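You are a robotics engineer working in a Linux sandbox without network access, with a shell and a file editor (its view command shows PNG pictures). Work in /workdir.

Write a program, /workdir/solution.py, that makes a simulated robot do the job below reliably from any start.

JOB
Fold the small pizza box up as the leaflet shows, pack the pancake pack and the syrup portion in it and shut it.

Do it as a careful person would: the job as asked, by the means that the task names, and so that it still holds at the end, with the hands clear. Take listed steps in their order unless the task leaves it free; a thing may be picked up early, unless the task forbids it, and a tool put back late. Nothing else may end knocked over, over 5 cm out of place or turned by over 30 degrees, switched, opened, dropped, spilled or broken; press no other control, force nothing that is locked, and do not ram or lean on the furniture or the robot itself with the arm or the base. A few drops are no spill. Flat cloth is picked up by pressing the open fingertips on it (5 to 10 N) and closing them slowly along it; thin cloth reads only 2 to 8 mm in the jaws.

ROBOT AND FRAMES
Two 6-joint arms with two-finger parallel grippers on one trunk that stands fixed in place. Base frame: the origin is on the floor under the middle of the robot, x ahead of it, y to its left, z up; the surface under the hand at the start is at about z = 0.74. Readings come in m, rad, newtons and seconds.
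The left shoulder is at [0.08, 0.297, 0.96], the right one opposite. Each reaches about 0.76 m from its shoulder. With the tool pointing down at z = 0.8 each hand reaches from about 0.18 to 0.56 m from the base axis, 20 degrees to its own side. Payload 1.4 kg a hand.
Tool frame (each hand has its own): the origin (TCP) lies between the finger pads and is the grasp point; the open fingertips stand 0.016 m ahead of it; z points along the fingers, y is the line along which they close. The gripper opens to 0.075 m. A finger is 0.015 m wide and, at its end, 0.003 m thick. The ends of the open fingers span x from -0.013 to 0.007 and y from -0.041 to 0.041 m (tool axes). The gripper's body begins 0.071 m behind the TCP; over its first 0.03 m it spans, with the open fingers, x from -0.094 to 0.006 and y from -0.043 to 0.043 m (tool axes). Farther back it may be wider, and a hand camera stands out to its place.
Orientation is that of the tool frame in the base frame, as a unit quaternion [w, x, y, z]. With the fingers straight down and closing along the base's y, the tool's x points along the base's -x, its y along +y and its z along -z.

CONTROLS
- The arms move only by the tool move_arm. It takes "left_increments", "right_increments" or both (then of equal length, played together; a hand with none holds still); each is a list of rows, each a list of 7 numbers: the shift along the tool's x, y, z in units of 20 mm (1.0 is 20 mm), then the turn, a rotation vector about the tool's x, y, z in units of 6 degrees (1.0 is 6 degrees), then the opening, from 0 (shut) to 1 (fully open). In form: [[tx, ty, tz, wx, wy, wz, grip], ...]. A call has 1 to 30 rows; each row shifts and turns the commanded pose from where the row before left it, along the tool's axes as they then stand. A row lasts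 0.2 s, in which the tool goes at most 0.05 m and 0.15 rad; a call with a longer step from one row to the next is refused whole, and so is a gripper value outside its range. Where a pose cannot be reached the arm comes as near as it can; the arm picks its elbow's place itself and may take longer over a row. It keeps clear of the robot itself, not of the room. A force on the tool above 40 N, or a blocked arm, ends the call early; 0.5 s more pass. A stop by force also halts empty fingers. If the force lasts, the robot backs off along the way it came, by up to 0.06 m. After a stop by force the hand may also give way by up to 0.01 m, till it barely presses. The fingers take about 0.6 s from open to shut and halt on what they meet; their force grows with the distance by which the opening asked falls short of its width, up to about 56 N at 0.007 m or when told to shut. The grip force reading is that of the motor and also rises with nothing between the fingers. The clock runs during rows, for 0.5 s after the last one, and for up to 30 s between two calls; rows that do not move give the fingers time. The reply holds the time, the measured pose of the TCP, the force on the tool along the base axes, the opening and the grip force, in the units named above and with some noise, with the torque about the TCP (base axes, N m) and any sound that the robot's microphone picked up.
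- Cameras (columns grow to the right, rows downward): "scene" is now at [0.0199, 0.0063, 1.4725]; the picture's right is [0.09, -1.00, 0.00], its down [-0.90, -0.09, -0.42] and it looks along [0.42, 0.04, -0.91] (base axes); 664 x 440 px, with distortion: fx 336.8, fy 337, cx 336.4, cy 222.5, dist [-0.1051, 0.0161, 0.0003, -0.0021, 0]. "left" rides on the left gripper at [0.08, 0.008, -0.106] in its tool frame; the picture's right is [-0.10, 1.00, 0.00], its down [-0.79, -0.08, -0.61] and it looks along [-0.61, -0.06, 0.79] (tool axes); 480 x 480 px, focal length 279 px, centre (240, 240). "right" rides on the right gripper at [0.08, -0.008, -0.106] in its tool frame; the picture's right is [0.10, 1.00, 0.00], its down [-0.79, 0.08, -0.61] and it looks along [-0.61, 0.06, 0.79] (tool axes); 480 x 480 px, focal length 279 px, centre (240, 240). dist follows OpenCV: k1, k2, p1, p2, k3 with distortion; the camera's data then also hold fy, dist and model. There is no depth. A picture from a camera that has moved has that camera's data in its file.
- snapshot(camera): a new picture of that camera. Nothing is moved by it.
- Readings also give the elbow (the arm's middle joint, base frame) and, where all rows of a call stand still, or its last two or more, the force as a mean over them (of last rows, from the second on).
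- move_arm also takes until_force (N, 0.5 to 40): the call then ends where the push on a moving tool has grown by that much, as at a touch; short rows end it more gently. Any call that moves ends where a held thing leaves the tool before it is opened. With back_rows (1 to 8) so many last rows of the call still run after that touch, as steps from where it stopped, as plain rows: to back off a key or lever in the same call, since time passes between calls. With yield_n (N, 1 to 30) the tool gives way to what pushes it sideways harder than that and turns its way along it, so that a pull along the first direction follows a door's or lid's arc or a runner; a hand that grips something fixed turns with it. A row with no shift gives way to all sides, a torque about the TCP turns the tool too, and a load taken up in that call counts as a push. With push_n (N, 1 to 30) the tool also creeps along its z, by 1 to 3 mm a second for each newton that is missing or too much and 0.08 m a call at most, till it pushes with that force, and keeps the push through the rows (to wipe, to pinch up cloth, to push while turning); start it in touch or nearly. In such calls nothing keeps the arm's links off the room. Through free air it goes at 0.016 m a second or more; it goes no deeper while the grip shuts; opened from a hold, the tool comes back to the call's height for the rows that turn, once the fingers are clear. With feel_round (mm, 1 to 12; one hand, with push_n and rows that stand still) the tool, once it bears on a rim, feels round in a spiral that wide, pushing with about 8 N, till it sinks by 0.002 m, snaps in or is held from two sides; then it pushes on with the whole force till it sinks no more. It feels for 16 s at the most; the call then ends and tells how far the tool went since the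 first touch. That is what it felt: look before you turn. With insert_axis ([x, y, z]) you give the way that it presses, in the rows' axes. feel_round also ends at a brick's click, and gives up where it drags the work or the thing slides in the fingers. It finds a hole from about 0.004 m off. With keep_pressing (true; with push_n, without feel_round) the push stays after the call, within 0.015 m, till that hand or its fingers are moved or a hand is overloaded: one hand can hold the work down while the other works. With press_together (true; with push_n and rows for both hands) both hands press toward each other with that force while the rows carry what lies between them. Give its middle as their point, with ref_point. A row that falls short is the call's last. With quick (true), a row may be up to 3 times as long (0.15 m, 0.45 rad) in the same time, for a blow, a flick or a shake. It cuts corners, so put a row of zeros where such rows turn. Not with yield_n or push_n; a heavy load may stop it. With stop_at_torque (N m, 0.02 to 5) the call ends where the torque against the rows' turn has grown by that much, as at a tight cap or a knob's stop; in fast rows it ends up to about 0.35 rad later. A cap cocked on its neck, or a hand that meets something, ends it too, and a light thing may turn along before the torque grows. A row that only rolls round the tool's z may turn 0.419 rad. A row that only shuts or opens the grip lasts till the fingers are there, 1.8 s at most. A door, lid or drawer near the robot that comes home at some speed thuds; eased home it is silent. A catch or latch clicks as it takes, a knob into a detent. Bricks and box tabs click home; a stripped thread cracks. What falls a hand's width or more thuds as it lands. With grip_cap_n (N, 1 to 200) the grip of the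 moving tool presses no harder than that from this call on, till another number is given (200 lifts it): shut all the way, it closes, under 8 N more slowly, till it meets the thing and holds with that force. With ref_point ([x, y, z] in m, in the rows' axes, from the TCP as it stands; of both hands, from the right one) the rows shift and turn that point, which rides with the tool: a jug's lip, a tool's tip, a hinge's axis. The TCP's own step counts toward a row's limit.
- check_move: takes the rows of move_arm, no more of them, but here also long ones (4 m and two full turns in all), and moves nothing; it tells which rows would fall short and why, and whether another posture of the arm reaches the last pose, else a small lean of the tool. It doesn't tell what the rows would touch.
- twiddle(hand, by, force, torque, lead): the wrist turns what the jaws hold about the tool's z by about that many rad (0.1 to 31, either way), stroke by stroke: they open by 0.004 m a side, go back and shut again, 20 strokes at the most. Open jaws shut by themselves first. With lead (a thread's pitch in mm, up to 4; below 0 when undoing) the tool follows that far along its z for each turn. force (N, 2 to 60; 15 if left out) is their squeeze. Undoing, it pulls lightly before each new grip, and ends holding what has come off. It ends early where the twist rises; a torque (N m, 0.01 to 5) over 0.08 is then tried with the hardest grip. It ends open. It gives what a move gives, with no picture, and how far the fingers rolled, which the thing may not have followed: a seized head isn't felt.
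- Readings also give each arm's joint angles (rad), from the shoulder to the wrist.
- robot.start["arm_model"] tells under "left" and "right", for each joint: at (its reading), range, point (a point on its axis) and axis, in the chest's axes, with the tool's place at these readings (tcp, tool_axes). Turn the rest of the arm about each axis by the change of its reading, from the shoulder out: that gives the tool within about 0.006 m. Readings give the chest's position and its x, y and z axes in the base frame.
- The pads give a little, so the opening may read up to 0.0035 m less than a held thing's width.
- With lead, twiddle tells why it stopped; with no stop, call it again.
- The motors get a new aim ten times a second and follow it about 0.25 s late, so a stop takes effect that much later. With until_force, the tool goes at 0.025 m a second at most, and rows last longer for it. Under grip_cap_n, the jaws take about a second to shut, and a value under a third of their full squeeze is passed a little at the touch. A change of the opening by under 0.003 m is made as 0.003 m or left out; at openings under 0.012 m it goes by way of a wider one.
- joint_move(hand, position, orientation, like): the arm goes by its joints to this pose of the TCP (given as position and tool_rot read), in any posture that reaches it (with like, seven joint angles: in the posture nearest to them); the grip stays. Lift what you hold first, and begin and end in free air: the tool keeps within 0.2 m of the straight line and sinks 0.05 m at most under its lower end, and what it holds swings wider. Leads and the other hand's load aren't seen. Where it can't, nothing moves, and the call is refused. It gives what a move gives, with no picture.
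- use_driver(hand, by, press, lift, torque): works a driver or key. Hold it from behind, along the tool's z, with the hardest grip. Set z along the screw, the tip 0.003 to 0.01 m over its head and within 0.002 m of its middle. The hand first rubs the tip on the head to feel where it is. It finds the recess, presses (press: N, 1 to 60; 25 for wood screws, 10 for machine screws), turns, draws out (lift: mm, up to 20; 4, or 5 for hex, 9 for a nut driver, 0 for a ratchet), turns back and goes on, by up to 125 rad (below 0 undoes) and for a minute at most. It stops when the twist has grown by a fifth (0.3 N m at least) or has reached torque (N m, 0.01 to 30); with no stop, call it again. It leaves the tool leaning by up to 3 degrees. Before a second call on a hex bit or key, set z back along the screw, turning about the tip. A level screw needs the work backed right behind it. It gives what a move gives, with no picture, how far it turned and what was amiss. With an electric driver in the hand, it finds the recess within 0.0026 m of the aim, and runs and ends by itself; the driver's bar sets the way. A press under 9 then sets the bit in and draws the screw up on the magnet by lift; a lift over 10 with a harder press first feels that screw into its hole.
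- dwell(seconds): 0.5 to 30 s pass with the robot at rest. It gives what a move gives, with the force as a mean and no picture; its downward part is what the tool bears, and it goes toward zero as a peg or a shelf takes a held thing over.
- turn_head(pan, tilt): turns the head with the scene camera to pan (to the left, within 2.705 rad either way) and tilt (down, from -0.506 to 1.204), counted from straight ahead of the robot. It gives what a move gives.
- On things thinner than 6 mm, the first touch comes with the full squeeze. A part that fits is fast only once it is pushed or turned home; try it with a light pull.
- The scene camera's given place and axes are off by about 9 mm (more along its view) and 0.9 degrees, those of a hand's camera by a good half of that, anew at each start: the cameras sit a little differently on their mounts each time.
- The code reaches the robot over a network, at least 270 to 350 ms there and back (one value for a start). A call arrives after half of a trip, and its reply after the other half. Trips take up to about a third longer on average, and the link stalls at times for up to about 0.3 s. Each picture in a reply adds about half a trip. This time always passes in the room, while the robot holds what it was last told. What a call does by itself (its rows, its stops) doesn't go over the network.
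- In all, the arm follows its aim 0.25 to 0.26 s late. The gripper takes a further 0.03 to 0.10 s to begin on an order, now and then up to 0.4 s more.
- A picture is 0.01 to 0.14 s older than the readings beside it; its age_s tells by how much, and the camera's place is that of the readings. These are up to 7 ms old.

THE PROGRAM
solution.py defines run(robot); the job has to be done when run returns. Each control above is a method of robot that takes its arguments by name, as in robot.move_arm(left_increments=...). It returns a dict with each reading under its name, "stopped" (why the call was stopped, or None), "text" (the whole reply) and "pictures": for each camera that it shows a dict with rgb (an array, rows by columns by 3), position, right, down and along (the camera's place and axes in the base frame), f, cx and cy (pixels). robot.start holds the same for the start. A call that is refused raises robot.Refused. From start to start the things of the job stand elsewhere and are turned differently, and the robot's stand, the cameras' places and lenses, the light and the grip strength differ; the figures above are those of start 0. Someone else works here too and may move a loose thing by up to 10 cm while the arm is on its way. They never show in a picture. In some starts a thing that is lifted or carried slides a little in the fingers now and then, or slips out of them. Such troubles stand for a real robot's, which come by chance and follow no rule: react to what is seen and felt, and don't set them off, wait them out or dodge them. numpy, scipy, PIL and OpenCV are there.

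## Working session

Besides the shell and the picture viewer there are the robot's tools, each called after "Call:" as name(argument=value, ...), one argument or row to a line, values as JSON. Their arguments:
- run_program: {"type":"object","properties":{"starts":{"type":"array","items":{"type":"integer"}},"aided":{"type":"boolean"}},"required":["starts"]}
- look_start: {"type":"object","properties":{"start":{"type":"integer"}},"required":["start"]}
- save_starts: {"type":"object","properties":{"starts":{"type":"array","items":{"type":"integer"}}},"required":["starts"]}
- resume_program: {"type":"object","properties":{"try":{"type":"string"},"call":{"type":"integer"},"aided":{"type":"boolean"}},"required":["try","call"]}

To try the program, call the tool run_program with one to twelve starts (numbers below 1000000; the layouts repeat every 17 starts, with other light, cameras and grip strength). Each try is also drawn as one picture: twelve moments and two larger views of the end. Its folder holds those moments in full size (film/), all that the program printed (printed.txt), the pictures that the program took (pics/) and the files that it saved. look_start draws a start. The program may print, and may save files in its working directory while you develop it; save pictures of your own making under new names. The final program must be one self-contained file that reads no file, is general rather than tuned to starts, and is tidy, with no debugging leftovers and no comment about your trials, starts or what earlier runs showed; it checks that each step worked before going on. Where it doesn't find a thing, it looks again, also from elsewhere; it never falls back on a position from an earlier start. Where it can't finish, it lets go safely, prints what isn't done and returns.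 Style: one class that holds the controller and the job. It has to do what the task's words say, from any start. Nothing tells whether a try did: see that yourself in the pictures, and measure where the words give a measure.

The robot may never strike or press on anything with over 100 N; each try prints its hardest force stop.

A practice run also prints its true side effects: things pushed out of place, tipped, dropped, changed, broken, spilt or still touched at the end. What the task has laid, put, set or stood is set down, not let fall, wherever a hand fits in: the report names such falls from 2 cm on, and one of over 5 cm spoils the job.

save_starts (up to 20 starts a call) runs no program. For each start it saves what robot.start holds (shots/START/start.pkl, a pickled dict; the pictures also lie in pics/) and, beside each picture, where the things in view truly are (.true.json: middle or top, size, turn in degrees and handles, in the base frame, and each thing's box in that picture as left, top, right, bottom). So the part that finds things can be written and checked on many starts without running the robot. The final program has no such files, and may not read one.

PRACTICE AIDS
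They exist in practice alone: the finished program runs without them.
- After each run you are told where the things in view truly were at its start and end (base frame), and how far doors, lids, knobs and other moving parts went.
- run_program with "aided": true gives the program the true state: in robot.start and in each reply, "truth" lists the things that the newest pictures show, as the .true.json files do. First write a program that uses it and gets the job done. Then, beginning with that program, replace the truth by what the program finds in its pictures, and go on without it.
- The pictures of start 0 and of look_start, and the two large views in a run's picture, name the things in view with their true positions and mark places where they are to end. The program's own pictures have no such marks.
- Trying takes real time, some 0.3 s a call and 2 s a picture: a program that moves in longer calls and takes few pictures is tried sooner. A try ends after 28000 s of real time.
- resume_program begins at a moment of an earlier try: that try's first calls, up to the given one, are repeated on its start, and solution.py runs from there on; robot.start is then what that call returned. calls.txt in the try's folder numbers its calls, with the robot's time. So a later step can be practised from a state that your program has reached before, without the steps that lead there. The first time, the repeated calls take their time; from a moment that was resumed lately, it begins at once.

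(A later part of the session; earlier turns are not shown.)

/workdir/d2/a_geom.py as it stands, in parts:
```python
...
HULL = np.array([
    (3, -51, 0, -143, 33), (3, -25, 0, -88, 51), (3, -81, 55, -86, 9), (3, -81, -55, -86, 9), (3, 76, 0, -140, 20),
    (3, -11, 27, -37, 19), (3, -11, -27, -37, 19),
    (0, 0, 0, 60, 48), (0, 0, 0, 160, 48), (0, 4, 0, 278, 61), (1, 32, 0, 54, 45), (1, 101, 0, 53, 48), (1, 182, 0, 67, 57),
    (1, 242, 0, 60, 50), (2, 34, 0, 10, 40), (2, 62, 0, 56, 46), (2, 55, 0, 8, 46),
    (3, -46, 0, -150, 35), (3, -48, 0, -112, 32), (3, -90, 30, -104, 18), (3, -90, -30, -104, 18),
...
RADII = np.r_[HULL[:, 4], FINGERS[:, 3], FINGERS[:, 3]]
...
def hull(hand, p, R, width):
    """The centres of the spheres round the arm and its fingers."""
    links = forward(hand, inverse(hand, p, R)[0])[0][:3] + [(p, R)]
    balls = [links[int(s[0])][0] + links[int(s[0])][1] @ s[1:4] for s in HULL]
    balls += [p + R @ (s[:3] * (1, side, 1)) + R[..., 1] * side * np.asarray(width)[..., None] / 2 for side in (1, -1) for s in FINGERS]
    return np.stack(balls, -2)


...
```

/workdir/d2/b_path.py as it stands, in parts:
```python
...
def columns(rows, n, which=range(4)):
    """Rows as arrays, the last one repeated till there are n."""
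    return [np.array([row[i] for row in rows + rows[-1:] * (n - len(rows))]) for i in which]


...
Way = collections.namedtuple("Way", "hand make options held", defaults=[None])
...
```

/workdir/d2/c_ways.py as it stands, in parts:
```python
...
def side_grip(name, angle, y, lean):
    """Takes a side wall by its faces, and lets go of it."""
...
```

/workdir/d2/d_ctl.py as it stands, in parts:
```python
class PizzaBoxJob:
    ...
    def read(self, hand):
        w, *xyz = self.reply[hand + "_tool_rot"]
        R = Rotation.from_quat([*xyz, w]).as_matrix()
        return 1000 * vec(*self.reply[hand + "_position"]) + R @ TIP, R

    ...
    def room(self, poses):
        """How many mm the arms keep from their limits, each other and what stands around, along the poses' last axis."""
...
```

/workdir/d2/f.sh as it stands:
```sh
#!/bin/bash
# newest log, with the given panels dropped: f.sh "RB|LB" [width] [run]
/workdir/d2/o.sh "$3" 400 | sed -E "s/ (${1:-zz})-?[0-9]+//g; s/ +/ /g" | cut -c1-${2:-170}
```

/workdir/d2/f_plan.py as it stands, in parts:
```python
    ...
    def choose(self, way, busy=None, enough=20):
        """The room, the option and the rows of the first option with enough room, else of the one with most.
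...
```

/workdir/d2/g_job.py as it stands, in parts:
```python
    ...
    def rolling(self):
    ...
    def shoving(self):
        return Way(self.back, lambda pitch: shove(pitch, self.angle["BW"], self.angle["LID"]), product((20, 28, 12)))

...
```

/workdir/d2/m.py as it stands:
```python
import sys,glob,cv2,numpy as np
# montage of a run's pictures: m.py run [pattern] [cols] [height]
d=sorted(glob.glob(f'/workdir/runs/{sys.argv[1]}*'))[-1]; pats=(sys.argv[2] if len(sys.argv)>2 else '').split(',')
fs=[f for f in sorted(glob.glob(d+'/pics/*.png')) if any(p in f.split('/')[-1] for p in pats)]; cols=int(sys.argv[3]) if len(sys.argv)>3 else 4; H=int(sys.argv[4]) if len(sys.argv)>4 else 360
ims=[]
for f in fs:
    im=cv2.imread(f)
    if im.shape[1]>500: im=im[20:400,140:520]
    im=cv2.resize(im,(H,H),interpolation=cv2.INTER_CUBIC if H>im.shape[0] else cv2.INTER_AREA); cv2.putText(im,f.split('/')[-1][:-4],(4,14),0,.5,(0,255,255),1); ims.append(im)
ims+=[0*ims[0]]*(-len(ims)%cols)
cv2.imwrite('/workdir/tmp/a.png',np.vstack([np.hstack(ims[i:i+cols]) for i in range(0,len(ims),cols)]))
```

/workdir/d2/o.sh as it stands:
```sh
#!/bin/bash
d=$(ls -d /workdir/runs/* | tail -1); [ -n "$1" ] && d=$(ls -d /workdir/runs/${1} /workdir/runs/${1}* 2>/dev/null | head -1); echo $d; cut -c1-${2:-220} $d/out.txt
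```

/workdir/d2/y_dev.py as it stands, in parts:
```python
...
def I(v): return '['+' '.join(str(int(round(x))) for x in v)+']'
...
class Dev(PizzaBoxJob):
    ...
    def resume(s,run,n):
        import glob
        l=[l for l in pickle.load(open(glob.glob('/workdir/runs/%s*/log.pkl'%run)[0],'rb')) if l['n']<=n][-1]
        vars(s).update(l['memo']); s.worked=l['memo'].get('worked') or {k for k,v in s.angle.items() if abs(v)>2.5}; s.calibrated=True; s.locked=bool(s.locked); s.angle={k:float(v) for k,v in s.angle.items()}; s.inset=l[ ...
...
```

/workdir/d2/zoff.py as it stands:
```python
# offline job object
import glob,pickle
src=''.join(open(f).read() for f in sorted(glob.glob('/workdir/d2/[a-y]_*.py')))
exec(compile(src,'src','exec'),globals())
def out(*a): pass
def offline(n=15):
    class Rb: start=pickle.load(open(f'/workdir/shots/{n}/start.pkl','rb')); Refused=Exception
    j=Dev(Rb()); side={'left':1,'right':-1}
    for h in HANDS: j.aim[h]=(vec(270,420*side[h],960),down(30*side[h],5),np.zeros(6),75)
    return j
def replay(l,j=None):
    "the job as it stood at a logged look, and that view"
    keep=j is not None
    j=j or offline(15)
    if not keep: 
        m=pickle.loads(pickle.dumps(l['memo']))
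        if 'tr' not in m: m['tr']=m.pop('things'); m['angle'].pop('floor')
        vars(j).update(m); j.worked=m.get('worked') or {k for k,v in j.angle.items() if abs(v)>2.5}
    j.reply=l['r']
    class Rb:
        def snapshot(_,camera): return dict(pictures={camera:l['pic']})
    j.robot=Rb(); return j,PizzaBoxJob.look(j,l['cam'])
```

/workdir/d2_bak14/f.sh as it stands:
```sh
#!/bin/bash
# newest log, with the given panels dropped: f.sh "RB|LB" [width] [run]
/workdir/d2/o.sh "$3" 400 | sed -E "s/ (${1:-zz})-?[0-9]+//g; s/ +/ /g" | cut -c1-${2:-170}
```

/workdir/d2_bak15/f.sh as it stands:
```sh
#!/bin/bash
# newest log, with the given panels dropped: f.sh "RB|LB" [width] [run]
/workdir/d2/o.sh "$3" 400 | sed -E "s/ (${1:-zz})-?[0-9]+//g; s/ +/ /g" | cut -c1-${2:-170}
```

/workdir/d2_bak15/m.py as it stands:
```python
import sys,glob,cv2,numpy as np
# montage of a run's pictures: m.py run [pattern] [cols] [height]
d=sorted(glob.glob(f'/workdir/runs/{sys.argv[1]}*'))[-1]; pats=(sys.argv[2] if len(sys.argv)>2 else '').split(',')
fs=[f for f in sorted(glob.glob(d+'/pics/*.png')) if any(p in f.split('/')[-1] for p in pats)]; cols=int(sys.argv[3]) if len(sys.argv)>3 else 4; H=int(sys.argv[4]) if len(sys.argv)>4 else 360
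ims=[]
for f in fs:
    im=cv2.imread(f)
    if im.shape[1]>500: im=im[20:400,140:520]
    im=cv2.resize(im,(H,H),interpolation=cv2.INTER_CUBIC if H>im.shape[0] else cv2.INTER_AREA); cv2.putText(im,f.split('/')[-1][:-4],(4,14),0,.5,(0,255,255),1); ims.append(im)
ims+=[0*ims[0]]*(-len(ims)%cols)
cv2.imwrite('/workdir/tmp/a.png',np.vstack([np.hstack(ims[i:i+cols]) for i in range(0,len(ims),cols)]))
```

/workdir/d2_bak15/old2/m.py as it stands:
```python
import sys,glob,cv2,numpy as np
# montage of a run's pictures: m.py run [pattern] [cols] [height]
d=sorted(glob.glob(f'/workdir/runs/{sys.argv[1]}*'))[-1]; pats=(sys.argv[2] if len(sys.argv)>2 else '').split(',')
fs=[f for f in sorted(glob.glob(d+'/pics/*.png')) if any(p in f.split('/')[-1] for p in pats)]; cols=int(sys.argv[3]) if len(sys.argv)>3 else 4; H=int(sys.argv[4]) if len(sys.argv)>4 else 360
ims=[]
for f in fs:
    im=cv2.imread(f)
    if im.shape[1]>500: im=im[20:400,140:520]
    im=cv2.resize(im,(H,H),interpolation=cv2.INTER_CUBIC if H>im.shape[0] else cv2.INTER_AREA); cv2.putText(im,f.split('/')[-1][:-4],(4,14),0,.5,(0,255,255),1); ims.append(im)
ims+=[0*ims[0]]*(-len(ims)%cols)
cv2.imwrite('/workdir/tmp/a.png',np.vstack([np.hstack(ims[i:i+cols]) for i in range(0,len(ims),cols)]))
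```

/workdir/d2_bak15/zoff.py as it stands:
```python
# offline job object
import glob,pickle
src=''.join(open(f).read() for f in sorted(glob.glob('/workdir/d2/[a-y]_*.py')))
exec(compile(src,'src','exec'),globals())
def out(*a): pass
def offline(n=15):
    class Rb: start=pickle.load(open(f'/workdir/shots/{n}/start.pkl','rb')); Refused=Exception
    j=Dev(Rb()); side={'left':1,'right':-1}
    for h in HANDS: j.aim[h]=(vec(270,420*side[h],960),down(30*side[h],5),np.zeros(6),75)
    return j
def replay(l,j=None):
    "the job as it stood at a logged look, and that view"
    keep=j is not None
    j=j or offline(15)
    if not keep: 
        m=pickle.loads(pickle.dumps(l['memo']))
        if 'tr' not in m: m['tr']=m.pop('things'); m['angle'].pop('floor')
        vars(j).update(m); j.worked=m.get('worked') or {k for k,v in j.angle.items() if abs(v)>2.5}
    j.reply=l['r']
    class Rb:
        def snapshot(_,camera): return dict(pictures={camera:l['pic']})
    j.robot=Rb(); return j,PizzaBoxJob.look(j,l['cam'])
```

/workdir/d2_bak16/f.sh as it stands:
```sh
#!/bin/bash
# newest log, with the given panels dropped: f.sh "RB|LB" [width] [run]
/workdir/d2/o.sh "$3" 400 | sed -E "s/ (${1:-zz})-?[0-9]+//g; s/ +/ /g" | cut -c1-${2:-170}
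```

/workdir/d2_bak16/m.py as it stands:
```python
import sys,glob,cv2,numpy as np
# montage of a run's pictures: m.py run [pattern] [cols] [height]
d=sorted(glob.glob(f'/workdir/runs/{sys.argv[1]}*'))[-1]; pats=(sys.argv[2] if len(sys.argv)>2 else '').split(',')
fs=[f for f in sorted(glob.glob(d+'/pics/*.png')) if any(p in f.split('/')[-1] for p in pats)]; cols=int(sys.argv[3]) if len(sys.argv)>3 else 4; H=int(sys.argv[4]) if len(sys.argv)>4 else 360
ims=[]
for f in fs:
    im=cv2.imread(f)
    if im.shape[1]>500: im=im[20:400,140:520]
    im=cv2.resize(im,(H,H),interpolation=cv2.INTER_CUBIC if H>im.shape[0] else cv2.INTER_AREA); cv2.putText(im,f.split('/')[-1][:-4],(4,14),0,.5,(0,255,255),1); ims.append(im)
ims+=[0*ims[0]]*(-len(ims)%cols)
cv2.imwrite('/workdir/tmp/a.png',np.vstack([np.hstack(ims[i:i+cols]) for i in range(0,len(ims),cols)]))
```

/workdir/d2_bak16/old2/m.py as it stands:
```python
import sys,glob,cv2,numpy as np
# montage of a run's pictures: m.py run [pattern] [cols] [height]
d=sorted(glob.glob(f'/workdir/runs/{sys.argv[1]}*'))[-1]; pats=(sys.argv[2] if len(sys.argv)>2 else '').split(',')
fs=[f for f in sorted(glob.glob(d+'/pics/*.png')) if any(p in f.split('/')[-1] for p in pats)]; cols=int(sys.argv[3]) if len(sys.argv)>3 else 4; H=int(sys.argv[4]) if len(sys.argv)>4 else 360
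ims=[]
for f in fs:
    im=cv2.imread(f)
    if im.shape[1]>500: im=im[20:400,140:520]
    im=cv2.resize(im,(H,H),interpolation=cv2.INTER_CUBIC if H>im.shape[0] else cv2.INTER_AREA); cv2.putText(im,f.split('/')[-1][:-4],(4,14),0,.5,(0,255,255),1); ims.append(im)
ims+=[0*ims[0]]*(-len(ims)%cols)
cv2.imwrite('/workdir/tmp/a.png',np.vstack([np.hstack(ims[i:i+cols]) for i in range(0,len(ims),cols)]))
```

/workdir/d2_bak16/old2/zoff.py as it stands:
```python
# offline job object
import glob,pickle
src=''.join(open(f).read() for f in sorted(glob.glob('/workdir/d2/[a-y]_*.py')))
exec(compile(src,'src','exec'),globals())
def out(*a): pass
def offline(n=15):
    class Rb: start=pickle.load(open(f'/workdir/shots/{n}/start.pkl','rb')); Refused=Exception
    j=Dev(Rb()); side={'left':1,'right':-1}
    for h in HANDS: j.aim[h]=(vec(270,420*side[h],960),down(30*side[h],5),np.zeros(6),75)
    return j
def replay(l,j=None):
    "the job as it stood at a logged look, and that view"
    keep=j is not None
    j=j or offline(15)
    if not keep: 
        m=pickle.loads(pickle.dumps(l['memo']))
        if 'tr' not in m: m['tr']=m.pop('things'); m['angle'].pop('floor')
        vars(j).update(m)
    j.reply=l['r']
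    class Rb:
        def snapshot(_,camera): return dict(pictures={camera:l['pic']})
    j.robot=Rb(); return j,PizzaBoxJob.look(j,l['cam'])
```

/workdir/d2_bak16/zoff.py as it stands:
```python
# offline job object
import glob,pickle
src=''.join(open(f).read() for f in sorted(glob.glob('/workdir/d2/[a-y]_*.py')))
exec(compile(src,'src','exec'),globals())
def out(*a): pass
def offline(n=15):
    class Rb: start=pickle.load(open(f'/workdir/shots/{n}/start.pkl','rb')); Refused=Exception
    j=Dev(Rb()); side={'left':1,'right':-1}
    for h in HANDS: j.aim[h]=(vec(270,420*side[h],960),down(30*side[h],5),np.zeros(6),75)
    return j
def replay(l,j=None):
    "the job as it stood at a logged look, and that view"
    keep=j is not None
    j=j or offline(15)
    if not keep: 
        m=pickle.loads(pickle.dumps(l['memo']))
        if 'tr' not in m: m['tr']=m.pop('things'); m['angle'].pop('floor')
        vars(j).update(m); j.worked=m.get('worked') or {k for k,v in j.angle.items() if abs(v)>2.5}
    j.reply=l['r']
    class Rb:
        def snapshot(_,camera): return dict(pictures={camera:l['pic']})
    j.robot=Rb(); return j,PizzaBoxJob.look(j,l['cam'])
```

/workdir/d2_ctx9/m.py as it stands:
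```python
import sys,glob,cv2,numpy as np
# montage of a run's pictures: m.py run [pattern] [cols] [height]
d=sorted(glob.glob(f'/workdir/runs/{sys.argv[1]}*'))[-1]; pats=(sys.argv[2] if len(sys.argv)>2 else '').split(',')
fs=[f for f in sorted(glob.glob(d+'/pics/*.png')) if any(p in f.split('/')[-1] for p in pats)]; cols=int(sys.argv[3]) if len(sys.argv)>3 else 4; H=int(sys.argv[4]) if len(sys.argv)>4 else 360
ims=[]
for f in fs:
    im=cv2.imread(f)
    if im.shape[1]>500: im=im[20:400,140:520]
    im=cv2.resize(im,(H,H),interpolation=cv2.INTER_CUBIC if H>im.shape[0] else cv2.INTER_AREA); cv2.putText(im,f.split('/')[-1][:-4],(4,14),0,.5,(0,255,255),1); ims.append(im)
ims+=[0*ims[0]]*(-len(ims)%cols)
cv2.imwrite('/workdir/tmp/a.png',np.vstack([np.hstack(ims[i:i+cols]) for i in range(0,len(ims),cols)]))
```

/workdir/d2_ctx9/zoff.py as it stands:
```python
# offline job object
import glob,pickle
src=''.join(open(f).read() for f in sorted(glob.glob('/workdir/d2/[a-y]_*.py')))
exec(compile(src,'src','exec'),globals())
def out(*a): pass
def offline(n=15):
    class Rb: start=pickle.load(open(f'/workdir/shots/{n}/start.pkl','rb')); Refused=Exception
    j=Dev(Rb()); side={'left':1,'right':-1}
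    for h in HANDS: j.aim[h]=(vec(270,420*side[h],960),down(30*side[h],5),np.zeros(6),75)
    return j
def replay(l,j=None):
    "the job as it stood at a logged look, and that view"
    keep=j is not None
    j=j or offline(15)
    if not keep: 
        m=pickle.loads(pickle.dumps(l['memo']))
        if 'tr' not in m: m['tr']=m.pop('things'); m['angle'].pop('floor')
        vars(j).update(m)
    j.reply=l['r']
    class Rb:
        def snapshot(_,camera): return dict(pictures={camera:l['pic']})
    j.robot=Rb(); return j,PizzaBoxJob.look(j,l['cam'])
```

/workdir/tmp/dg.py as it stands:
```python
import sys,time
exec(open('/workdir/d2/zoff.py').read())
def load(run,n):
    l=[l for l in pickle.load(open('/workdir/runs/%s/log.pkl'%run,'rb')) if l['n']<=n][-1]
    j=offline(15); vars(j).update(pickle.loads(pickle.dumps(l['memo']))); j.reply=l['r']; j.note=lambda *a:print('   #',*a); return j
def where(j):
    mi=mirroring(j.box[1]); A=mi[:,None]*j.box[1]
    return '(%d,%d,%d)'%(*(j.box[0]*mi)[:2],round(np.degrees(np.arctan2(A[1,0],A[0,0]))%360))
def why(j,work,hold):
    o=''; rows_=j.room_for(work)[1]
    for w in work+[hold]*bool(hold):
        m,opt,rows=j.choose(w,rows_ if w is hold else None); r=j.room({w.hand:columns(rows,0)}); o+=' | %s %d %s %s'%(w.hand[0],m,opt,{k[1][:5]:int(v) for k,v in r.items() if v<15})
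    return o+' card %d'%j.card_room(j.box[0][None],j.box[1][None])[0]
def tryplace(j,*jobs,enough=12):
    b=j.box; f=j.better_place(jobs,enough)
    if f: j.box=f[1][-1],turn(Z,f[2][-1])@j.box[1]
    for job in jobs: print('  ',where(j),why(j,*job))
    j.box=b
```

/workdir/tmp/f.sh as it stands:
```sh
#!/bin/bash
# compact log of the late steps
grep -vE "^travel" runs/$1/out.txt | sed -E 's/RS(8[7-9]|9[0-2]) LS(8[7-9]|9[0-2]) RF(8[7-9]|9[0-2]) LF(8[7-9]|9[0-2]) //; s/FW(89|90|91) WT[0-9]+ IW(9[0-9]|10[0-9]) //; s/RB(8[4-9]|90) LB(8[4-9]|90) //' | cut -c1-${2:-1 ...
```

```bash
cd /workdir; cat > tmp/t1.py <<'E'
exec(open('/workdir/tmp/dg.py').read())
for run,n in (('122_start0',201),('122_start8',197)):
    j=load(run,n); print(run,where(j),why(j,*j.rolling()))
    for name in ('RS','LS'):
        for hand,end in ((j.back,1),(j.front,-1)):
            for y,lean in ((10,15),(40,28),(-30,15),(10,5)):
                w=Way(hand,lambda name,*how: side_grip(name,j.angle[name],*how),[(name,y*end,lean*end)])
                m,opt,rows=j.choose(w); r=j.room({hand:columns(rows,0)})
                print('  ',name,hand,y,lean,int(m),{k[1]:int(v) for k,v in r.items() if v<10})
L=pickle.load(open('/workdir/runs/122_start8/log.pkl','rb'))
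for l in L:
    if l['n'] in (275,285,295,305) and 'tag' in l: print(l['n'],np.degrees(l['r']['right_joint angles']),l['r']['right_ft_force'],l['r']['stopped'])
E
OMP_NUM_THREADS=1 python3 tmp/t1.py
```

```text
122_start0 (373,-28,181)  | l -78 (5,) {'joint': -78, 'plate': 2, 'force': -68} | r -27 (32,) {'reach': -27, 'joint': -25, 'force': -17} card 17
   RS right 10 15 -2 {'plate': -2}
   RS right 40 28 0 {'plate': 0}
   RS right -30 15 -3 {'plate': -3}
   RS right 10 5 -2 {'plate': -2}
   RS left 10 15 0 {'plate': 0}
   RS left 40 28 0 {'plate': 0}
   RS left -30 15 0 {'plate': 0}
   RS left 10 5 0 {'plate': 0}
   LS right 10 15 -154 {'reach': -154, 'joints': -35}
   LS right 40 28 -54 {'reach': -54, 'joints': -29}
   LS right -30 15 -205 {'reach': -205, 'joints': -30}
   LS right 10 5 -210 {'reach': -210, 'joints': -43}
   LS left 10 15 -211 {'reach': -211, 'joints': -25}
   LS left 40 28 -79 {'reach': -79, 'joints': -14}
   LS left -30 15 -273 {'reach': -273, 'joints': -20}
   LS left 10 5 -281 {'reach': -281, 'joints': -37}
122_start8 (368,-9,187)  | l -87 (5,) {'joint': -87, 'plate': -13, 'force': -78} | r -51 (32,) {'reach': -51, 'joint': -22, 'force': -14} card 29
   RS right 10 15 -7 {'plate': -7}
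   RS right 40 28 -3 {'plate': -3}
   RS right -30 15 -9 {'plate': -9}
   RS right 10 5 -9 {'plate': -9}
   RS left 10 15 -1 {'plate': -1}
   RS left 40 28 -5 {'plate': -5}
   RS left -30 15 3 {'plate': 3}
   RS left 10 5 0 {'plate': 0}
   LS right 10 15 -169 {'reach': -169, 'joints': -30}
   LS right 40 28 -75 {'reach': -75, 'joints': -25}
   LS right -30 15 -216 {'reach': -216, 'joints': -25}
   LS right 10 5 -221 {'reach': -221, 'joints': -38}
   LS left 10 15 -145 {'reach': -145, 'joints': -26}
   LS left 40 28 -11 {'reach': -4, 'joints': -11}
   LS left -30 15 -211 {'reach': -211, 'joints': -20}
   LS left 10 5 -219 {'reach': -219, 'joints': -38}
275 [-29.  22.   0. 140.   0.  57.  -1.] [-0.3, -0.7, 2.2] stopped in row 10 (right hand): the force on the tool passed its limit at 40 N (the readings are from after the stop); the commanded pose is now the measured one
285 [-26.  22.   0. 141.  -3.  57.   2.] [-0.6, 1.1, 0.8] stopped in row 10 (right hand): the force on the tool passed its limit at 40 N (the readings are from after the stop); the commanded pose is now the measured one
295 [-23.  22.   0. 141.  -3.  58.   4.] [-0.5, 0.3, 0.5] stopped in row 10 (right hand): the force on the tool passed its limit at 40 N (the readings are from after the stop); the commanded pose is now the measured one
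305 [-20.  22.   0. 141.  -5.  57.   7.] [0.4, 0.2, 1.8] None
```

```bash
cd /workdir; echo "### 1"; tmp/f.sh 122_start1 170 | sed -n '/== raising/,$p' | head -44;  echo "### 7"; tmp/f.sh 122_start7 170 | sed -n '/== locking/,/== raising/p' | sed -E 's/R[BF]6[6-9] L[BF]6[6-9] //g'
```

```text
### 1
  # == raising the back wall 266
  # place -20 -> 20 cost 3 [-3  3  4]
drag[271] r[82 38 34] e[0 -2 1] F[0 -1 0] w2/53 | box[363 -41] y154 RB67 LB67  
slide[272] r[81 39 34] e[-1 -1 1] F[0 0 -3] w2/53 | box[306 32] y-174 RB67 LB67  
   see[275] box[306 33] y-174 RB67 LB67 sh0.94 
plant[279] r[1 316 2] e[1 4 1] F[-1 -8 -21] w57/14 | box[306 28] y-174 RB67 LB67  
roll[281] r[1 318 43] e[1 1 -2] F[-1 0 1] w71/0 | box[306 37] y-174 RB67 LB67 FL20  
   see[283] box[306 37] y-174 RB67 LB67 FL20 sh0.98 
take[285] r[0 311 28] e[0 -4 4] F[0 -1 -6] w2/54 | box[302 48] y-174 RB67 LB67 FL53  
tuck[290] l[-3 70 3] e[-3 -3 0] F[0 2 -14] w68/0 | box[302 48] y-174 RB142 LB144 FL53  
first[291] r[-1 154 242] e[-1 1 2] F[-2 -1 4] w2/53 | box[302 47] y-174 RB142 LB144 BW68 LID9 FL-4  
first[292] r[-1 284 154] e[-1 -1 4] F[0 0 -1] w2/53 | box[302 47] y-174 RB142 LB144 BW34 LID3 FL11  
   see[297] box[300 60] y-174 BW21 FL11 sh0.97 ERR  MOVED12
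take[302] l[0 -82 31] e[0 1 1] F[0 0 -1] w9/23 | box[299 59] y-174 BW21 FL11  
shove[308] r[-2 83 52] e[-2 -6 10] F[-2 -7 -3] r[-3 1 1] | box[299 64] y-174 BW90 FL-69  
   see[315] box[299 63] y-174 BW35 FL-53 sh0.72 ERR FL+64
  # == folding the first wing 315
  # place 4 -> 20 cost 1 [0 0 2]
slide[317] l[-11 -76 31] e[-10 2 1] F[3 0 -7] w9/23 | box[309 63] y-159 BW31 FL-53  
   see[319] box[309 63] y-159 BW31 FL-53 sh0.82 ERR FL+64
   see[323] box[309 63] y-159 BW31 FL-53 sh0.80 ERR FL+72
take[324] r[104 234 85] e[1 1 -2] F[0 -2 -1] w2/53 | box[309 63] y-159 BW30 FL-53  
fold[326] r[83 220 108] e[0 0 0] F[1 -1 -1] w2/53 | box[309 63] y-159 BW27 RW78 FL-53  
   see[330] box[309 63] y-159 BW28 RW64 FL-53 sh0.85 ERR FL+72
  # == folding the second wing 330
  # place -87 -> 20 cost 2 [ 2  0 -4]
slide[332] l[-5 -80 30] e[-13 1 0] F[-2 0 -4] w9/23 r[0 3 1] | box[351 60] y170 BW28 RW64 FL-53  
   see[334] box[351 60] y170 BW28 RW64 FL-53 sh0.91 ERR FL+79
   see[341] box[351 60] y170 BW28 RW64 FL-53 sh0.18 ERR lost
  # MISHAP the box is not as expected
   see[346] box[350 60] y170 BW28 RW64 FL-53 sh0.88 ERR FL+82
   see[349] box[350 60] y170 BW28 RW64 FL-53 sh0.92 ERR FL+83
take[350] l[-1 -82 31] e[-1 1 1] F[1 1 0] w9/26 | box[349 60] y170 BW28 RW64 FL-53  
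   see[357] box[349 60] y170 BW28 RW64 FL-53 sh0.32 ERR lost
  # MISHAP the box is not as expected
  tight {'r joints': 2}
  # route 6 18
  tight {'r joints': 2}
   see[362] box[349 60] y170 BW28 RW64 FL-53 sh0.89 ERR FL+84
   see[365] box[349 60] y170 BW28 RW64 FL-53 sh0.93 ERR FL+84
take[366] l[-1 -81 30] e[-1 2 0] F[0 0 -1] w9/26 | box[349 59] y169 BW28 RW64 FL-53  
   see[373] box[349 59] y169 BW28 RW64 FL-53 sh0.34 ERR lost
  # MISHAP the box is not as expected
   see[378] box[349 59] y169 BW28 RW64 FL-53 sh0.89 ERR FL+84
### 7
  # == locking the front wall 217
  # place -4 -> 20 cost 2 [-2  2  2]
drag[223] r[89 39 32] e[-1 -1 1] F[0 0 0] w2/56 | box[441 99] y138 RS72 LS72  
slide[224] r[88 39 31] e[-3 -1 0] F[0 0 -2] w2/56 | box[407 145] y153 RS72 LS72  
   see[228] box[407 145] y153 RS72 LS72 sh0.99 
plant[233] l[3 -157 -3] e[3 1 -4] F[0 5 -18] w69/12 | box[407 147] y153 RS72 LS72  
roll[235] l[2 -160 44] e[2 0 -1] F[-1 0 1] w75/0 | box[413 142] y154 RS72 LS72  
   see[237] box[413 142] y154 RS72 LS72 sh1.00 
plant[239] l[2 -158 -3] e[2 0 -3] F[2 6 -18] w68/13 | box[414 144] y154 RS72 LS72  
roll[241] l[-1 -160 44] e[-1 -1 -2] F[2 1 1] w75/0 | box[428 129] y153 RS72 LS72 RB65 LB66  
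   see[243] box[428 129] y153 RS72 LS72 RB65 LB66 sh1.00 ERR  MOVED19
plant[245] l[3 -157 -3] e[3 1 -4] F[1 3 -19] w69/10 | box[429 130] y153 RS72 LS72 RB65 LB66  
roll[247] l[2 -161 44] e[2 -2 -1] F[0 -1 0] w75/0 | box[438 122] y157 RS72 LS72 RF62 LF68 RB65 LB66  
   see[249] box[438 122] y157 RS72 LS72 RF62 LF68 RB65 LB66 sh1.00 
plant[251] l[2 -158 -3] e[2 0 -4] F[2 5 -18] w66/12 | box[438 124] y157 RS72 LS72 RF62 LF68 RB65 LB66  
roll[253] l[3 -160 45] e[3 -1 -1] F[0 0 1] w75/0 | box[450 113] y156 RS72 LS72 RF62 LF68 RB65 LB66  
   see[255] box[450 113] y156 RS72 LS72 RF62 LF68 RB65 LB66 sh1.00 ERR  MOVED15
plant[257] l[2 -158 -3] e[2 0 -4] F[2 4 -18] w67/10 | box[450 115] y156 RS72 LS72 RF62 LF68 RB65 LB66  
roll[259] l[2 -160 43] e[2 0 -2] F[2 1 1] w75/0 | box[464 100] y155 RS72 LS72 RF62 LF68 RB65 LB66  
   see[261] box[464 100] y155 RS72 LS72 RF62 LF68 RB65 LB66 sh0.99 ERR  MOVED18
  # MISHAP an edge won't rise
   see[265] box[464 100] y155 RS72 LS72 RF62 LF68 RB65 LB66 sh1.00 
plant[269] l[3 -158 -4] e[3 -1 -5] F[1 6 -19] w67/11 | box[464 102] y155 RS72 LS72 RF62 LF68 RB65 LB66  
roll[271] l[2 -161 43] e[2 -2 -2] F[0 -1 1] w75/0 | box[471 99] y155 RS72 LS72 RF61 LF68 RB65 LB65  
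   see[273] box[471 99] y155 RS72 LS72 RF61 LF68 RB65 LB65 sh1.00 
plant[275] l[4 -159 -4] e[4 -1 -5] F[2 5 -18] w65/13 | box[472 101] y155 RS72 LS72 RF61 LF68 RB65 LB65  
roll[277] l[1 -160 45] e[1 -1 -1] F[3 1 0] w74/0 | box[487 83] y154 RS72 LS72 RF61 LF68 RB65 LB65  
   see[279] box[487 83] y154 RS72 LS72 RF61 LF68 RB65 LB65 sh1.00 ERR  MOVED22
plant[281] l[2 -157 -4] e[2 0 -5] F[2 5 -18] w67/12 | box[487 84] y154 RS72 LS72 RF61 LF68 RB65 LB65  
roll[283] l[1 -161 44] e[1 -1 -2] F[-2 1 1] w75/0 | box[493 80] y154 RS72 LS72 RF61 LF68 RB65 LB65  
   see[285] box[493 80] y154 RS72 LS72 RF61 LF68 RB65 LB65 sh0.99 
plant[287] l[3 -157 -5] e[3 0 -6] F[2 6 -18] w68/13 | box[494 82] y154 RS72 LS72 RF61 LF68 RB65 LB65  
roll[289] l[1 -158 44] e[1 1 -2] F[-2 0 1] w75/0 | box[495 80] y155 RS72 LS72 RF61 LF68 RB65 LB65  
   see[291] box[495 80] y155 RS72 LS72 RF61 LF68 RB65 LB65 sh0.99 
plant[293] l[2 -157 -5] e[2 1 -6] F[1 4 -17] w68/11 | box[496 82] y155 RS72 LS72 RF61 LF68 RB65 LB65  
roll[295] l[1 -160 44] e[1 -1 -2] F[0 0 0] w75/0 | box[503 79] y154 RS72 LS72 RF61 LF68 RB65 LB65  
   see[297] box[503 79] y154 RS72 LS72 RF61 LF68 RB65 LB65 sh0.99 
  # MISHAP an edge won't rise
   see[301] box[503 79] y154 RS72 LS72 RF61 LF68 RB65 LB65 sh1.00 
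plant[305] l[4 -157 -5] e[4 1 -6] F[0 4 -17] w69/10 | box[504 80] y154 RS72 LS72 RF61 LF68 RB65 LB65  
roll[307] l[0 -161 49] e[0 -2 3] F[2 1 0] w75/0 | box[506 81] y154 RS72 LS72 RF61 LF68 RB65 LB65  
   see[309] box[506 81] y154 RS72 LS72 RF61 LF68 RB65 LB65 sh0.92 
plant[311] l[0 -158 -5] e[0 0 -6] F[-2 4 -16] w67/12 | box[507 83] y155 RS72 LS72 RF61 LF68 RB65 LB65  
roll[313] l[4 -161 41] e[4 -1 -4] F[1 1 1] w75/0 | box[515 76] y155 RS72 LS72 RF61 LF68 RB65 LB65  
   see[315] box[515 76] y155 RS72 LS72 RF61 LF68 RB65 LB65 sh0.94 ERR RS-5
  # choose 1
plant[317] l[4 -156 -5] e[4 2 -6] F[1 5 -18] w68/11 | box[516 78] y155 RS72 LS72 RF61 LF68 RB65 LB65  
  tight {'l strain': 1}
roll[319] l[1 -160 43] e[1 -1 -3] F[-2 -1 0] w75/0 | box[512 73] y155 RS72 LS72 RF61 LF68 RB65 LB65 IW15  
   see[321] box[512 73] y155 RS72 LS72 RF61 LF68 RB65 LB65 IW15 sh0.99 ERR RS-5
  # place 7 -> 20 cost 4 [-1 -1  4]
drag[327] r[89 9 31] e[-2 -1 1] F[0 1 0] w2/56 | box[514 71] y155 RS72 LS72 RF61 LF68 RB65 LB65 IW15  
slide[328] r[90 8 31] e[-1 -2 0] F[0 1 -2] w2/56 | box[495 48] y-173 RS71 LS72 RF61 LF68 RB65 LB65 IW15  
   see[331] box[496 47] y-173 RS71 LS72 RF61 LF68 RB65 LB65 IW15 sh1.00 
hold[335] r[2 75 -1] e[2 3 -4] F[4 0 -18] | box[496 47] y-173 RS71 LS72 RF61 LF68 RB65 LB61 IW15  
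take[340] l[0 -164 29] e[0 -5 -4] F[1 0 -2] w4/11 | box[496 47] y-173 RS71 LS72 RF61 LF68 RB65 LB61 WT12 IW40  
rise[341] l[-2 -70 89] e[-2 -1 0] F[1 1 0] w2/56 | box[496 47] y-173 RS65 LS66 RF87 LF87 RB65 LB60 FW84 WT7 IW25  
   see[346] box[496 47] y-173 RS65 LS66 RB65 LB60 FW41 WT3 IW20 sh0.98 
  # place -508 -> 20 cost 3 [-2  3 -5]
drag[351] r[93 41 31] e[-1 1 2] F[0 0 1] w2/56 | box[498 47] y-173 RS65 LS66 RB65 LB60 FW41 WT3 IW20  
slide[352] r[93 42 30] e[-1 2 0] F[0 -1 -3] w2/56 | box[459 120] y148 RS66 LS66 RB65 LB60 FW41 WT3 IW20  
   see[356] box[459 121] y148 RS66 LS66 RB65 LB60 FW41 WT3 IW20 sh0.99 
hold[361] r[-82 51 30] e[0 1 -3] F[0 -1 -8] w2/56 | box[462 121] y148 RS66 LS89 RF68 LF85 RB65 LB60 FW36 WT3 IW20  
push[366] l[79 -65 66] e[3 6 -2] F[0 3 -1] w75/0 | box[462 121] y148 RS65 LS89 RF95 LF90 RB65 LB60 FW90 WT7 IW27  
over[367] l[78 -62 24] e[5 -7 -4] F[2 -2 -3] w70/0 | box[467 121] y146 RB65 LB60 FW88 WT85 IW59  
over[368] l[41 -81 32] e[2 3 2] F[2 1 -1] w40/0 | box[469 122] y145 RB65 LB60 FW87 WT81 IW53  
take[369] l[42 -84 29] e[3 -2 17] F[-8 2 -14] w13/56 | box[468 121] y146 RB65 LB60  
   see[373] box[477 117] y149 t1 z0.743 RB65 LB60 sh0.97 ERR  MOVED16
  # place -318 -> 5 cost 9 [-4 -8  5]
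slide[376] l[31 -70 29] e[-22 8 17] F[3 0 -8] w9/22 r[0 4 5] | box[429 -84] y-165 t1 z0.744 RB65 LB60 [('left hand out of reach, a', "row 3 (row 3: the arm would meet the
  # MISHAP the box is stuck
   see[381] box[400 -60] y-163 RS76 LS85 RF89 LF89 RB65 LB60 FW50 WT45 IW58 sh0.94 ERR  MOVED23
  # place -69 -> 20 cost 7 [ 0  8 -4]
   see[385] box[400 -60] y-163 RS76 LS76 RF76 LF76 RB65 LB60 FW50 WT45 IW58 sh1.00 ERR RF-24 LF+11
drag[386] r[88 8 32] e[-1 -2 1] F[0 1 0] w2/56 | box[403 -59] y-163 RS75 LS75 RF76 LF76 RB65 LB60 FW50 WT44 IW58  
slide[388] r[89 12 30] e[0 2 -1] F[0 -2 -2] w2/56 | box[401 136] y165 RS76 LS74 RF75 LF74 RB65 LB60 FW48 WT44 IW57  
   see[392] box[401 136] y165 RS74 LS74 RF74 LF74 RB65 LB60 FW48 WT44 IW57 sh0.98 ERR RF-21 LF+12
   see[396] box[401 136] y165 RS74 LS74 RF74 LF74 RB65 LB60 FW48 WT44 IW57 sh0.98 ERR RF-21 LF+12
hold[397] r[-82 53 28] e[0 3 -5] F[2 4 -8] w2/56 | box[405 136] y165 RS73 LS90 RF72 LF87 RB65 LB60 FW48 WT44 IW57  
   see[401] box[405 136] y165 RS73 LS90 RF72 LF87 RB65 LB60 FW48 WT44 IW57 sh1.00 ERR RF-20
push[402] l[67 -84 38] e[0 -3 7] F[-2 3 -5] w46/0 | box[407 136] y164 RB65 LB60 FW90 WT49 IW57  
over[403] l[48 -67 36] e[9 3 0] F[-1 3 -4] w37/2 | box[405 134] y165 RS84 LS90 RF91 LF90 RB65 LB60 FW89 WT41 IW82  
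over[404] l[49 -70 26] e[11 3 -5] F[2 2 -3] w31/1 | box[405 134] y165 RS86 LS90 RF89 LF90 RB65 LB60 FW88 WT59 IW88  
take[405] l[50 -81 23] e[11 1 11] F[-10 -1 -21] w8/43 | box[405 133] y165 RB65 LB60 FW90 WT68 IW112  
  # place -269 -> 5 cost 9 [-2 -4 -2]
slide[411] l[25 -90 23] e[-14 -5 11] F[-3 2 -6] w9/22 r[-1 3 0] | box[393 30] y150 RB65 LB60 FW90 WT70 IW110  
   see[413] box[393 30] y150 RB65 LB60 FW90 WT70 IW110 sh0.96 ERR  syr30 MOVED27
  # place -5 -> 5 cost 6 [-1 -1  0]
slide[414] l[47 -81 23] e[-16 -6 11] F[0 3 -7] w9/21 r[-1 4 0] | box[376 5] y151 RB65 LB60 FW90 WT70 IW110  
   see[416] box[376 5] y151 RB65 LB60 FW90 WT70 IW110 sh0.95 ERR  syr56
seat[421] r[-42 -81 53] e[-2 2 -2] F[0 1 -7] | box[375 5] y151 RB65 LB60 FW90 WT70 IW110  
  tight {'r strain': -8}
seat[422] r[-42 -78 47] e[-2 5 -8] F[0 0 -24] | box[375 5] y151 RB65 LB60  
nip[423] l[54 -80 19] e[-10 -6 7] F[0 1 -2] w9/34 | box[375 4] y151 RB65 LB60 [('heard', 'click, click')] 
   see[428] box[370 7] y152 RB65 LB60 sh0.97 
  # == keeping the back ears in 428
  # == raising the back wall 428
```

```bash
cd /workdir; ls runs/122_start1/pics/*png | sed 's/.*\///' | awk -F_ '$1>=300 && $1<=330' | tr '\n' ' '; sed -n 300,320p runs/122_start1/calls.txt | tr '\n' ';'; python3 d2/m.py 122_start1 30,31 4 380 2>/dev/null; cat > tmp/t1.py <<'E'
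exec(open('/workdir/tmp/dg.py').read())
j=load('122_start1',306); print(where(j))
w=j.shoving(); m,opt,rows=j.choose(w,[j.aim['left']]); print(m,opt)
for r in rows[::3]:
    p=(r[0]-j.box[0])@j.box[1]; b=(hull('right',r[0],r[1],0)-j.box[0])@j.box[1]
    print(I(p) if 'I' in globals() else p.round(), [ (int(HULL[i][0]),*b[i].round().astype(int).tolist()) for i in (9,10,11,12,13,15)])
b=(hull('left',*j.aim['left'][:2],0)-j.box[0])@j.box[1]; print(np.c_[b,RADII].round().astype(int)[7:28].tolist())
E
OMP_NUM_THREADS=1 python3 tmp/t1.py
```

```text
303_scene.png 304_right.png 308_scene.png 309_left.png 310_right.png 316_scene.png 317_left.png 318_right.png 320_scene.png 321_left.png 322_right.png 325_scene.png 326_left.png 327_right.png 300 779.2 s snapshot;301 779.7 s snapshot;302 786.6 s move_arm;303 790.5 s move_arm;304 790.9 s snapshot;305 791.5 s snapshot;306 792.0 s snapshot;307 794.5 s move_arm;308 800.2 s move_arm;309 804.8 s move_arm;310 805.1 s snapshot;311 805.7 s snapshot;312 806.3 s snapshot;313 817.1 s snapshot;314 817.7 s snapshot;315 818.2 s snapshot;316 835.7 s move_arm;317 838.2 s move_arm;318 838.5 s snapshot;319 839.0 s snapshot;320 850.0 s move_arm;(310,61,186)
32.77108484836273 (12,)
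[0 302 50] [(0, 67, 444, 382), (1, 24, 465, 365), (1, 4, 475, 300), (1, -32, 494, 229), (1, -44, 500, 170), (2, -51, 503, 84)]
[0 279 62] [(0, 75, 424, 402), (1, 30, 443, 383), (1, 11, 451, 318), (1, -26, 467, 246), (1, -38, 472, 187), (2, -55, 479, 102)]
[0 250 83] [(0, 103, 392, 437), (1, 55, 407, 418), (1, 33, 414, 353), (1, -6, 427, 281), (1, -20, 431, 223), (2, -60, 444, 147)]
[0 218 109] [(0, 144, 361, 468), (1, 92, 371, 450), (1, 66, 376, 387), (1, 20, 385, 319), (1, 3, 388, 261), (2, -59, 400, 202)]
[0 186 117] [(0, 167, 342, 479), (1, 113, 346, 461), (1, 85, 348, 398), (1, 39, 351, 331), (1, 20, 352, 274), (2, -54, 357, 230)]
[0 155 86] [(0, 146, 327, 470), (1, 94, 325, 443), (1, 76, 324, 377), (1, 40, 322, 303), (1, 30, 322, 243), (2, -49, 318, 212)]
[0 124 56] [(0, 119, 307, 454), (1, 72, 299, 420), (1, 64, 298, 352), (1, 39, 294, 274), (1, 37, 293, 213), (2, -44, 280, 191)]
[0 101 39] [(0, 123, 287, 454), (1, 77, 274, 422), (1, 66, 271, 354), (1, 40, 263, 277), (1, 36, 262, 216), (2, -43, 239, 195)]
[0 98 48] [(0, 143, 286, 465), (1, 95, 270, 439), (1, 78, 265, 372), (1, 43, 253, 298), (1, 34, 250, 239), (2, -44, 225, 214)]
[0 121 85] [(0, 173, 307, 481), (1, 121, 294, 461), (1, 95, 288, 398), (1, 50, 278, 329), (1, 33, 273, 272), (2, -46, 255, 244)]
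[0 142 131] [(0, 213, 322, 493), (1, 158, 312, 486), (1, 118, 306, 429), (1, 60, 296, 372), (1, 30, 292, 320), (2, -49, 279, 288)]
[0 189 137] [(0, 197, 338, 489), (1, 142, 341, 480), (1, 104, 342, 423), (1, 47, 345, 364), (1, 19, 346, 310), (2, -55, 350, 266)]
[0 230 121] [(0, 155, 363, 473), (1, 103, 374, 460), (1, 71, 381, 399), (1, 21, 393, 335), (1, -2, 397, 279), (2, -59, 410, 216)]
[0 274 103] [(0, 113, 402, 443), (1, 65, 421, 430), (1, 37, 432, 368), (1, -9, 450, 302), (1, -28, 457, 245), (2, -58, 469, 165)]
[[190, -238, 275, 48], [158, -215, 367, 48], [118, -187, 475, 61], [74, -155, 465, 45], [44, -134, 407, 48], [-1, -102, 346, 57], [-22, -87, 292, 50], [-34, -79, 256, 40], [-73, -51, 231, 46], [-33, -79, 235, 46], [-33, -83, 183, 35], [-38, -83, 146, 32], [-80, -113, 141, 18], [-81, -53, 141, 18], [-36, -115, 136, 15], [-36, -51, 136, 15], [4, -115, 130, 13], [4, -51, 130, 13], [99, -82, 153, 25], [52, -82, 168, 12], [-14, -83, 99, 20]]
```

```bash
cd /workdir; python3 d2/m.py 122_start1 308_,310_,316_,318_ 4 400; grep -n "" runs/122_start1/out.txt | sed -n '/take\[302/,/first wing/p' | cut -c1-200
```

```text
112:take[302] l[0 -82 31] e[0 1 1] F[0 0 -1] w9/23 | box[299 59] y-174 RS89 LS89 RF90 LF90 RB84 LB86 FW90 WT83 IW98 BW21 FL11  
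113:shove[308] r[-2 83 52] e[-2 -6 10] F[-2 -7 -3] r[-3 1 1] | box[299 64] y-174 RS89 LS89 RF90 LF90 RB90 LB90 FW90 WT83 IW98 BW90 FL-69  
114:   see[315] box[299 63] y-174 RS89 LS89 RF90 LF90 RB84 LB86 FW90 WT83 IW98 BW35 FL-53 sh0.72 ERR FL+64
115:  # == folding the first wing 315
```

View /workdir/tmp/a.png

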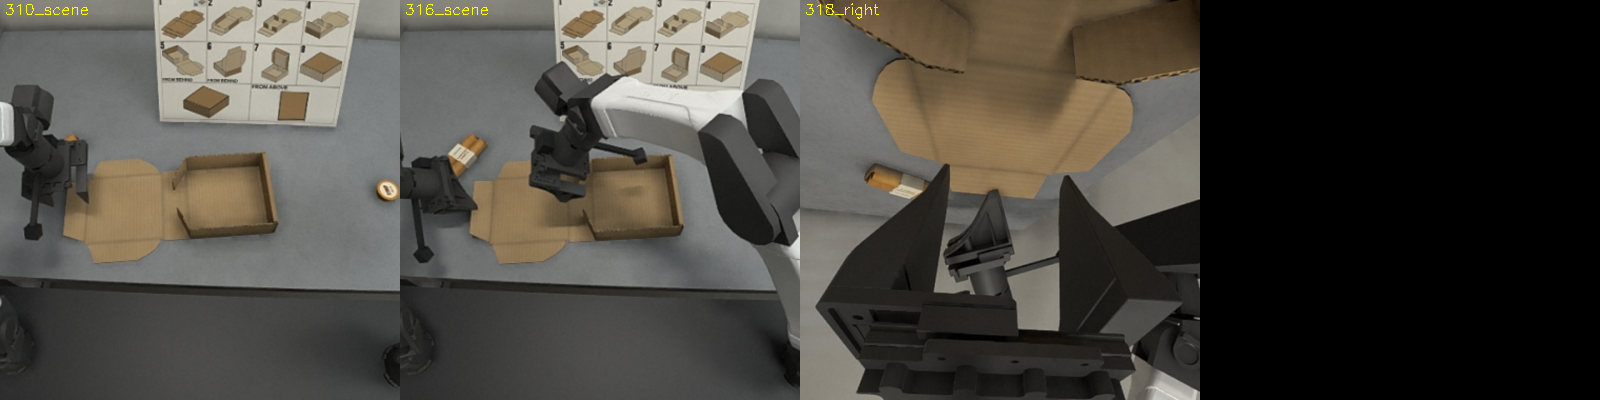

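```bash
cd /workdir; sed -i "s|d=sorted(glob.glob(f'/workdir/runs/{sys.argv\[1\]}\*'))\[-1\]|d=sorted(glob.glob(f'/workdir/runs/{sys.argv[1]}*'))[0]|" d2/m.py; sed -i "s|glob.glob('/workdir/runs/%s\*/log.pkl'%run)\[0\]|sorted(glob.glob('/workdir/runs/%s*/log.pkl'%run),key=len)[0]|" d2/y_dev.py; grep -c "key=len" d2/y_dev.py; ls runs/122_start1/pics/*png | sed 's/.*\///' | awk -F_ '$1>=296 && $1<=325' | tr '\n' ' '; python3 d2/m.py 122_start1 308_,310_,316_,318_ 4 400
```

```text
1
296_right.png 298_scene.png 299_right.png 303_scene.png 304_right.png 308_scene.png 309_left.png 310_right.png 316_scene.png 317_left.png 318_right.png 320_scene.png 321_left.png 322_right.png 325_scene.png 
```

View /workdir/tmp/a.png

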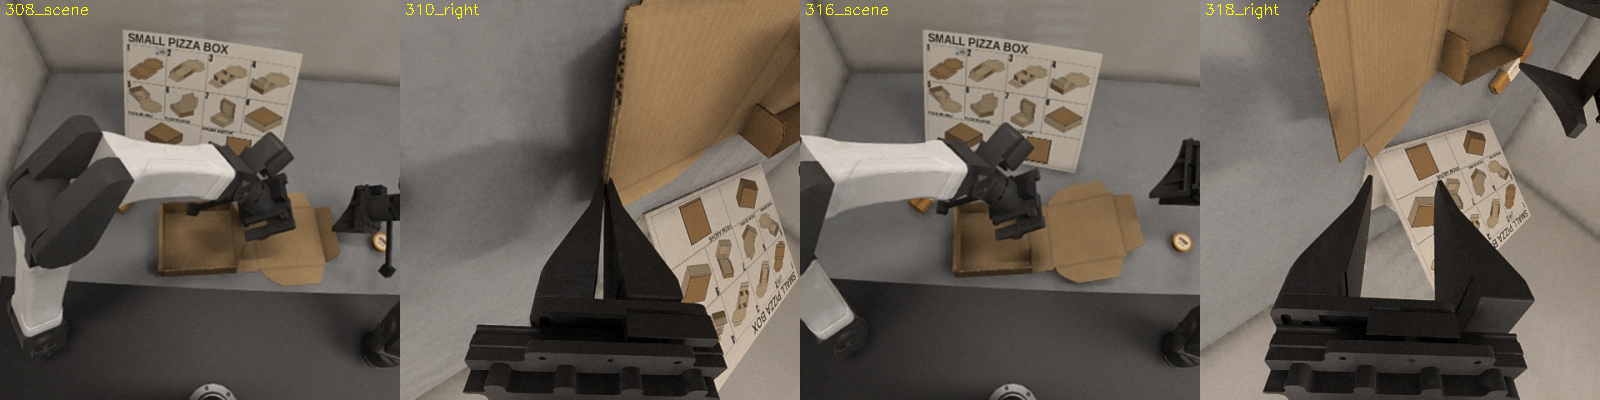

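```bash
cd /workdir; ls runs/122_start1/pics/*png | sed 's/.*\///' | awk -F_ '$1>=324 && $1<=345' | tr '\n' ' '; python3 d2/m.py 122_start1 325_,326_,327_,331_,332_,333_ 3 440
```

```text
325_scene.png 326_left.png 327_right.png 331_scene.png 332_left.png 333_right.png 334_scene.png 335_left.png 336_right.png 339_scene.png 340_left.png 342_scene.png 343_left.png 344_right.png 
```

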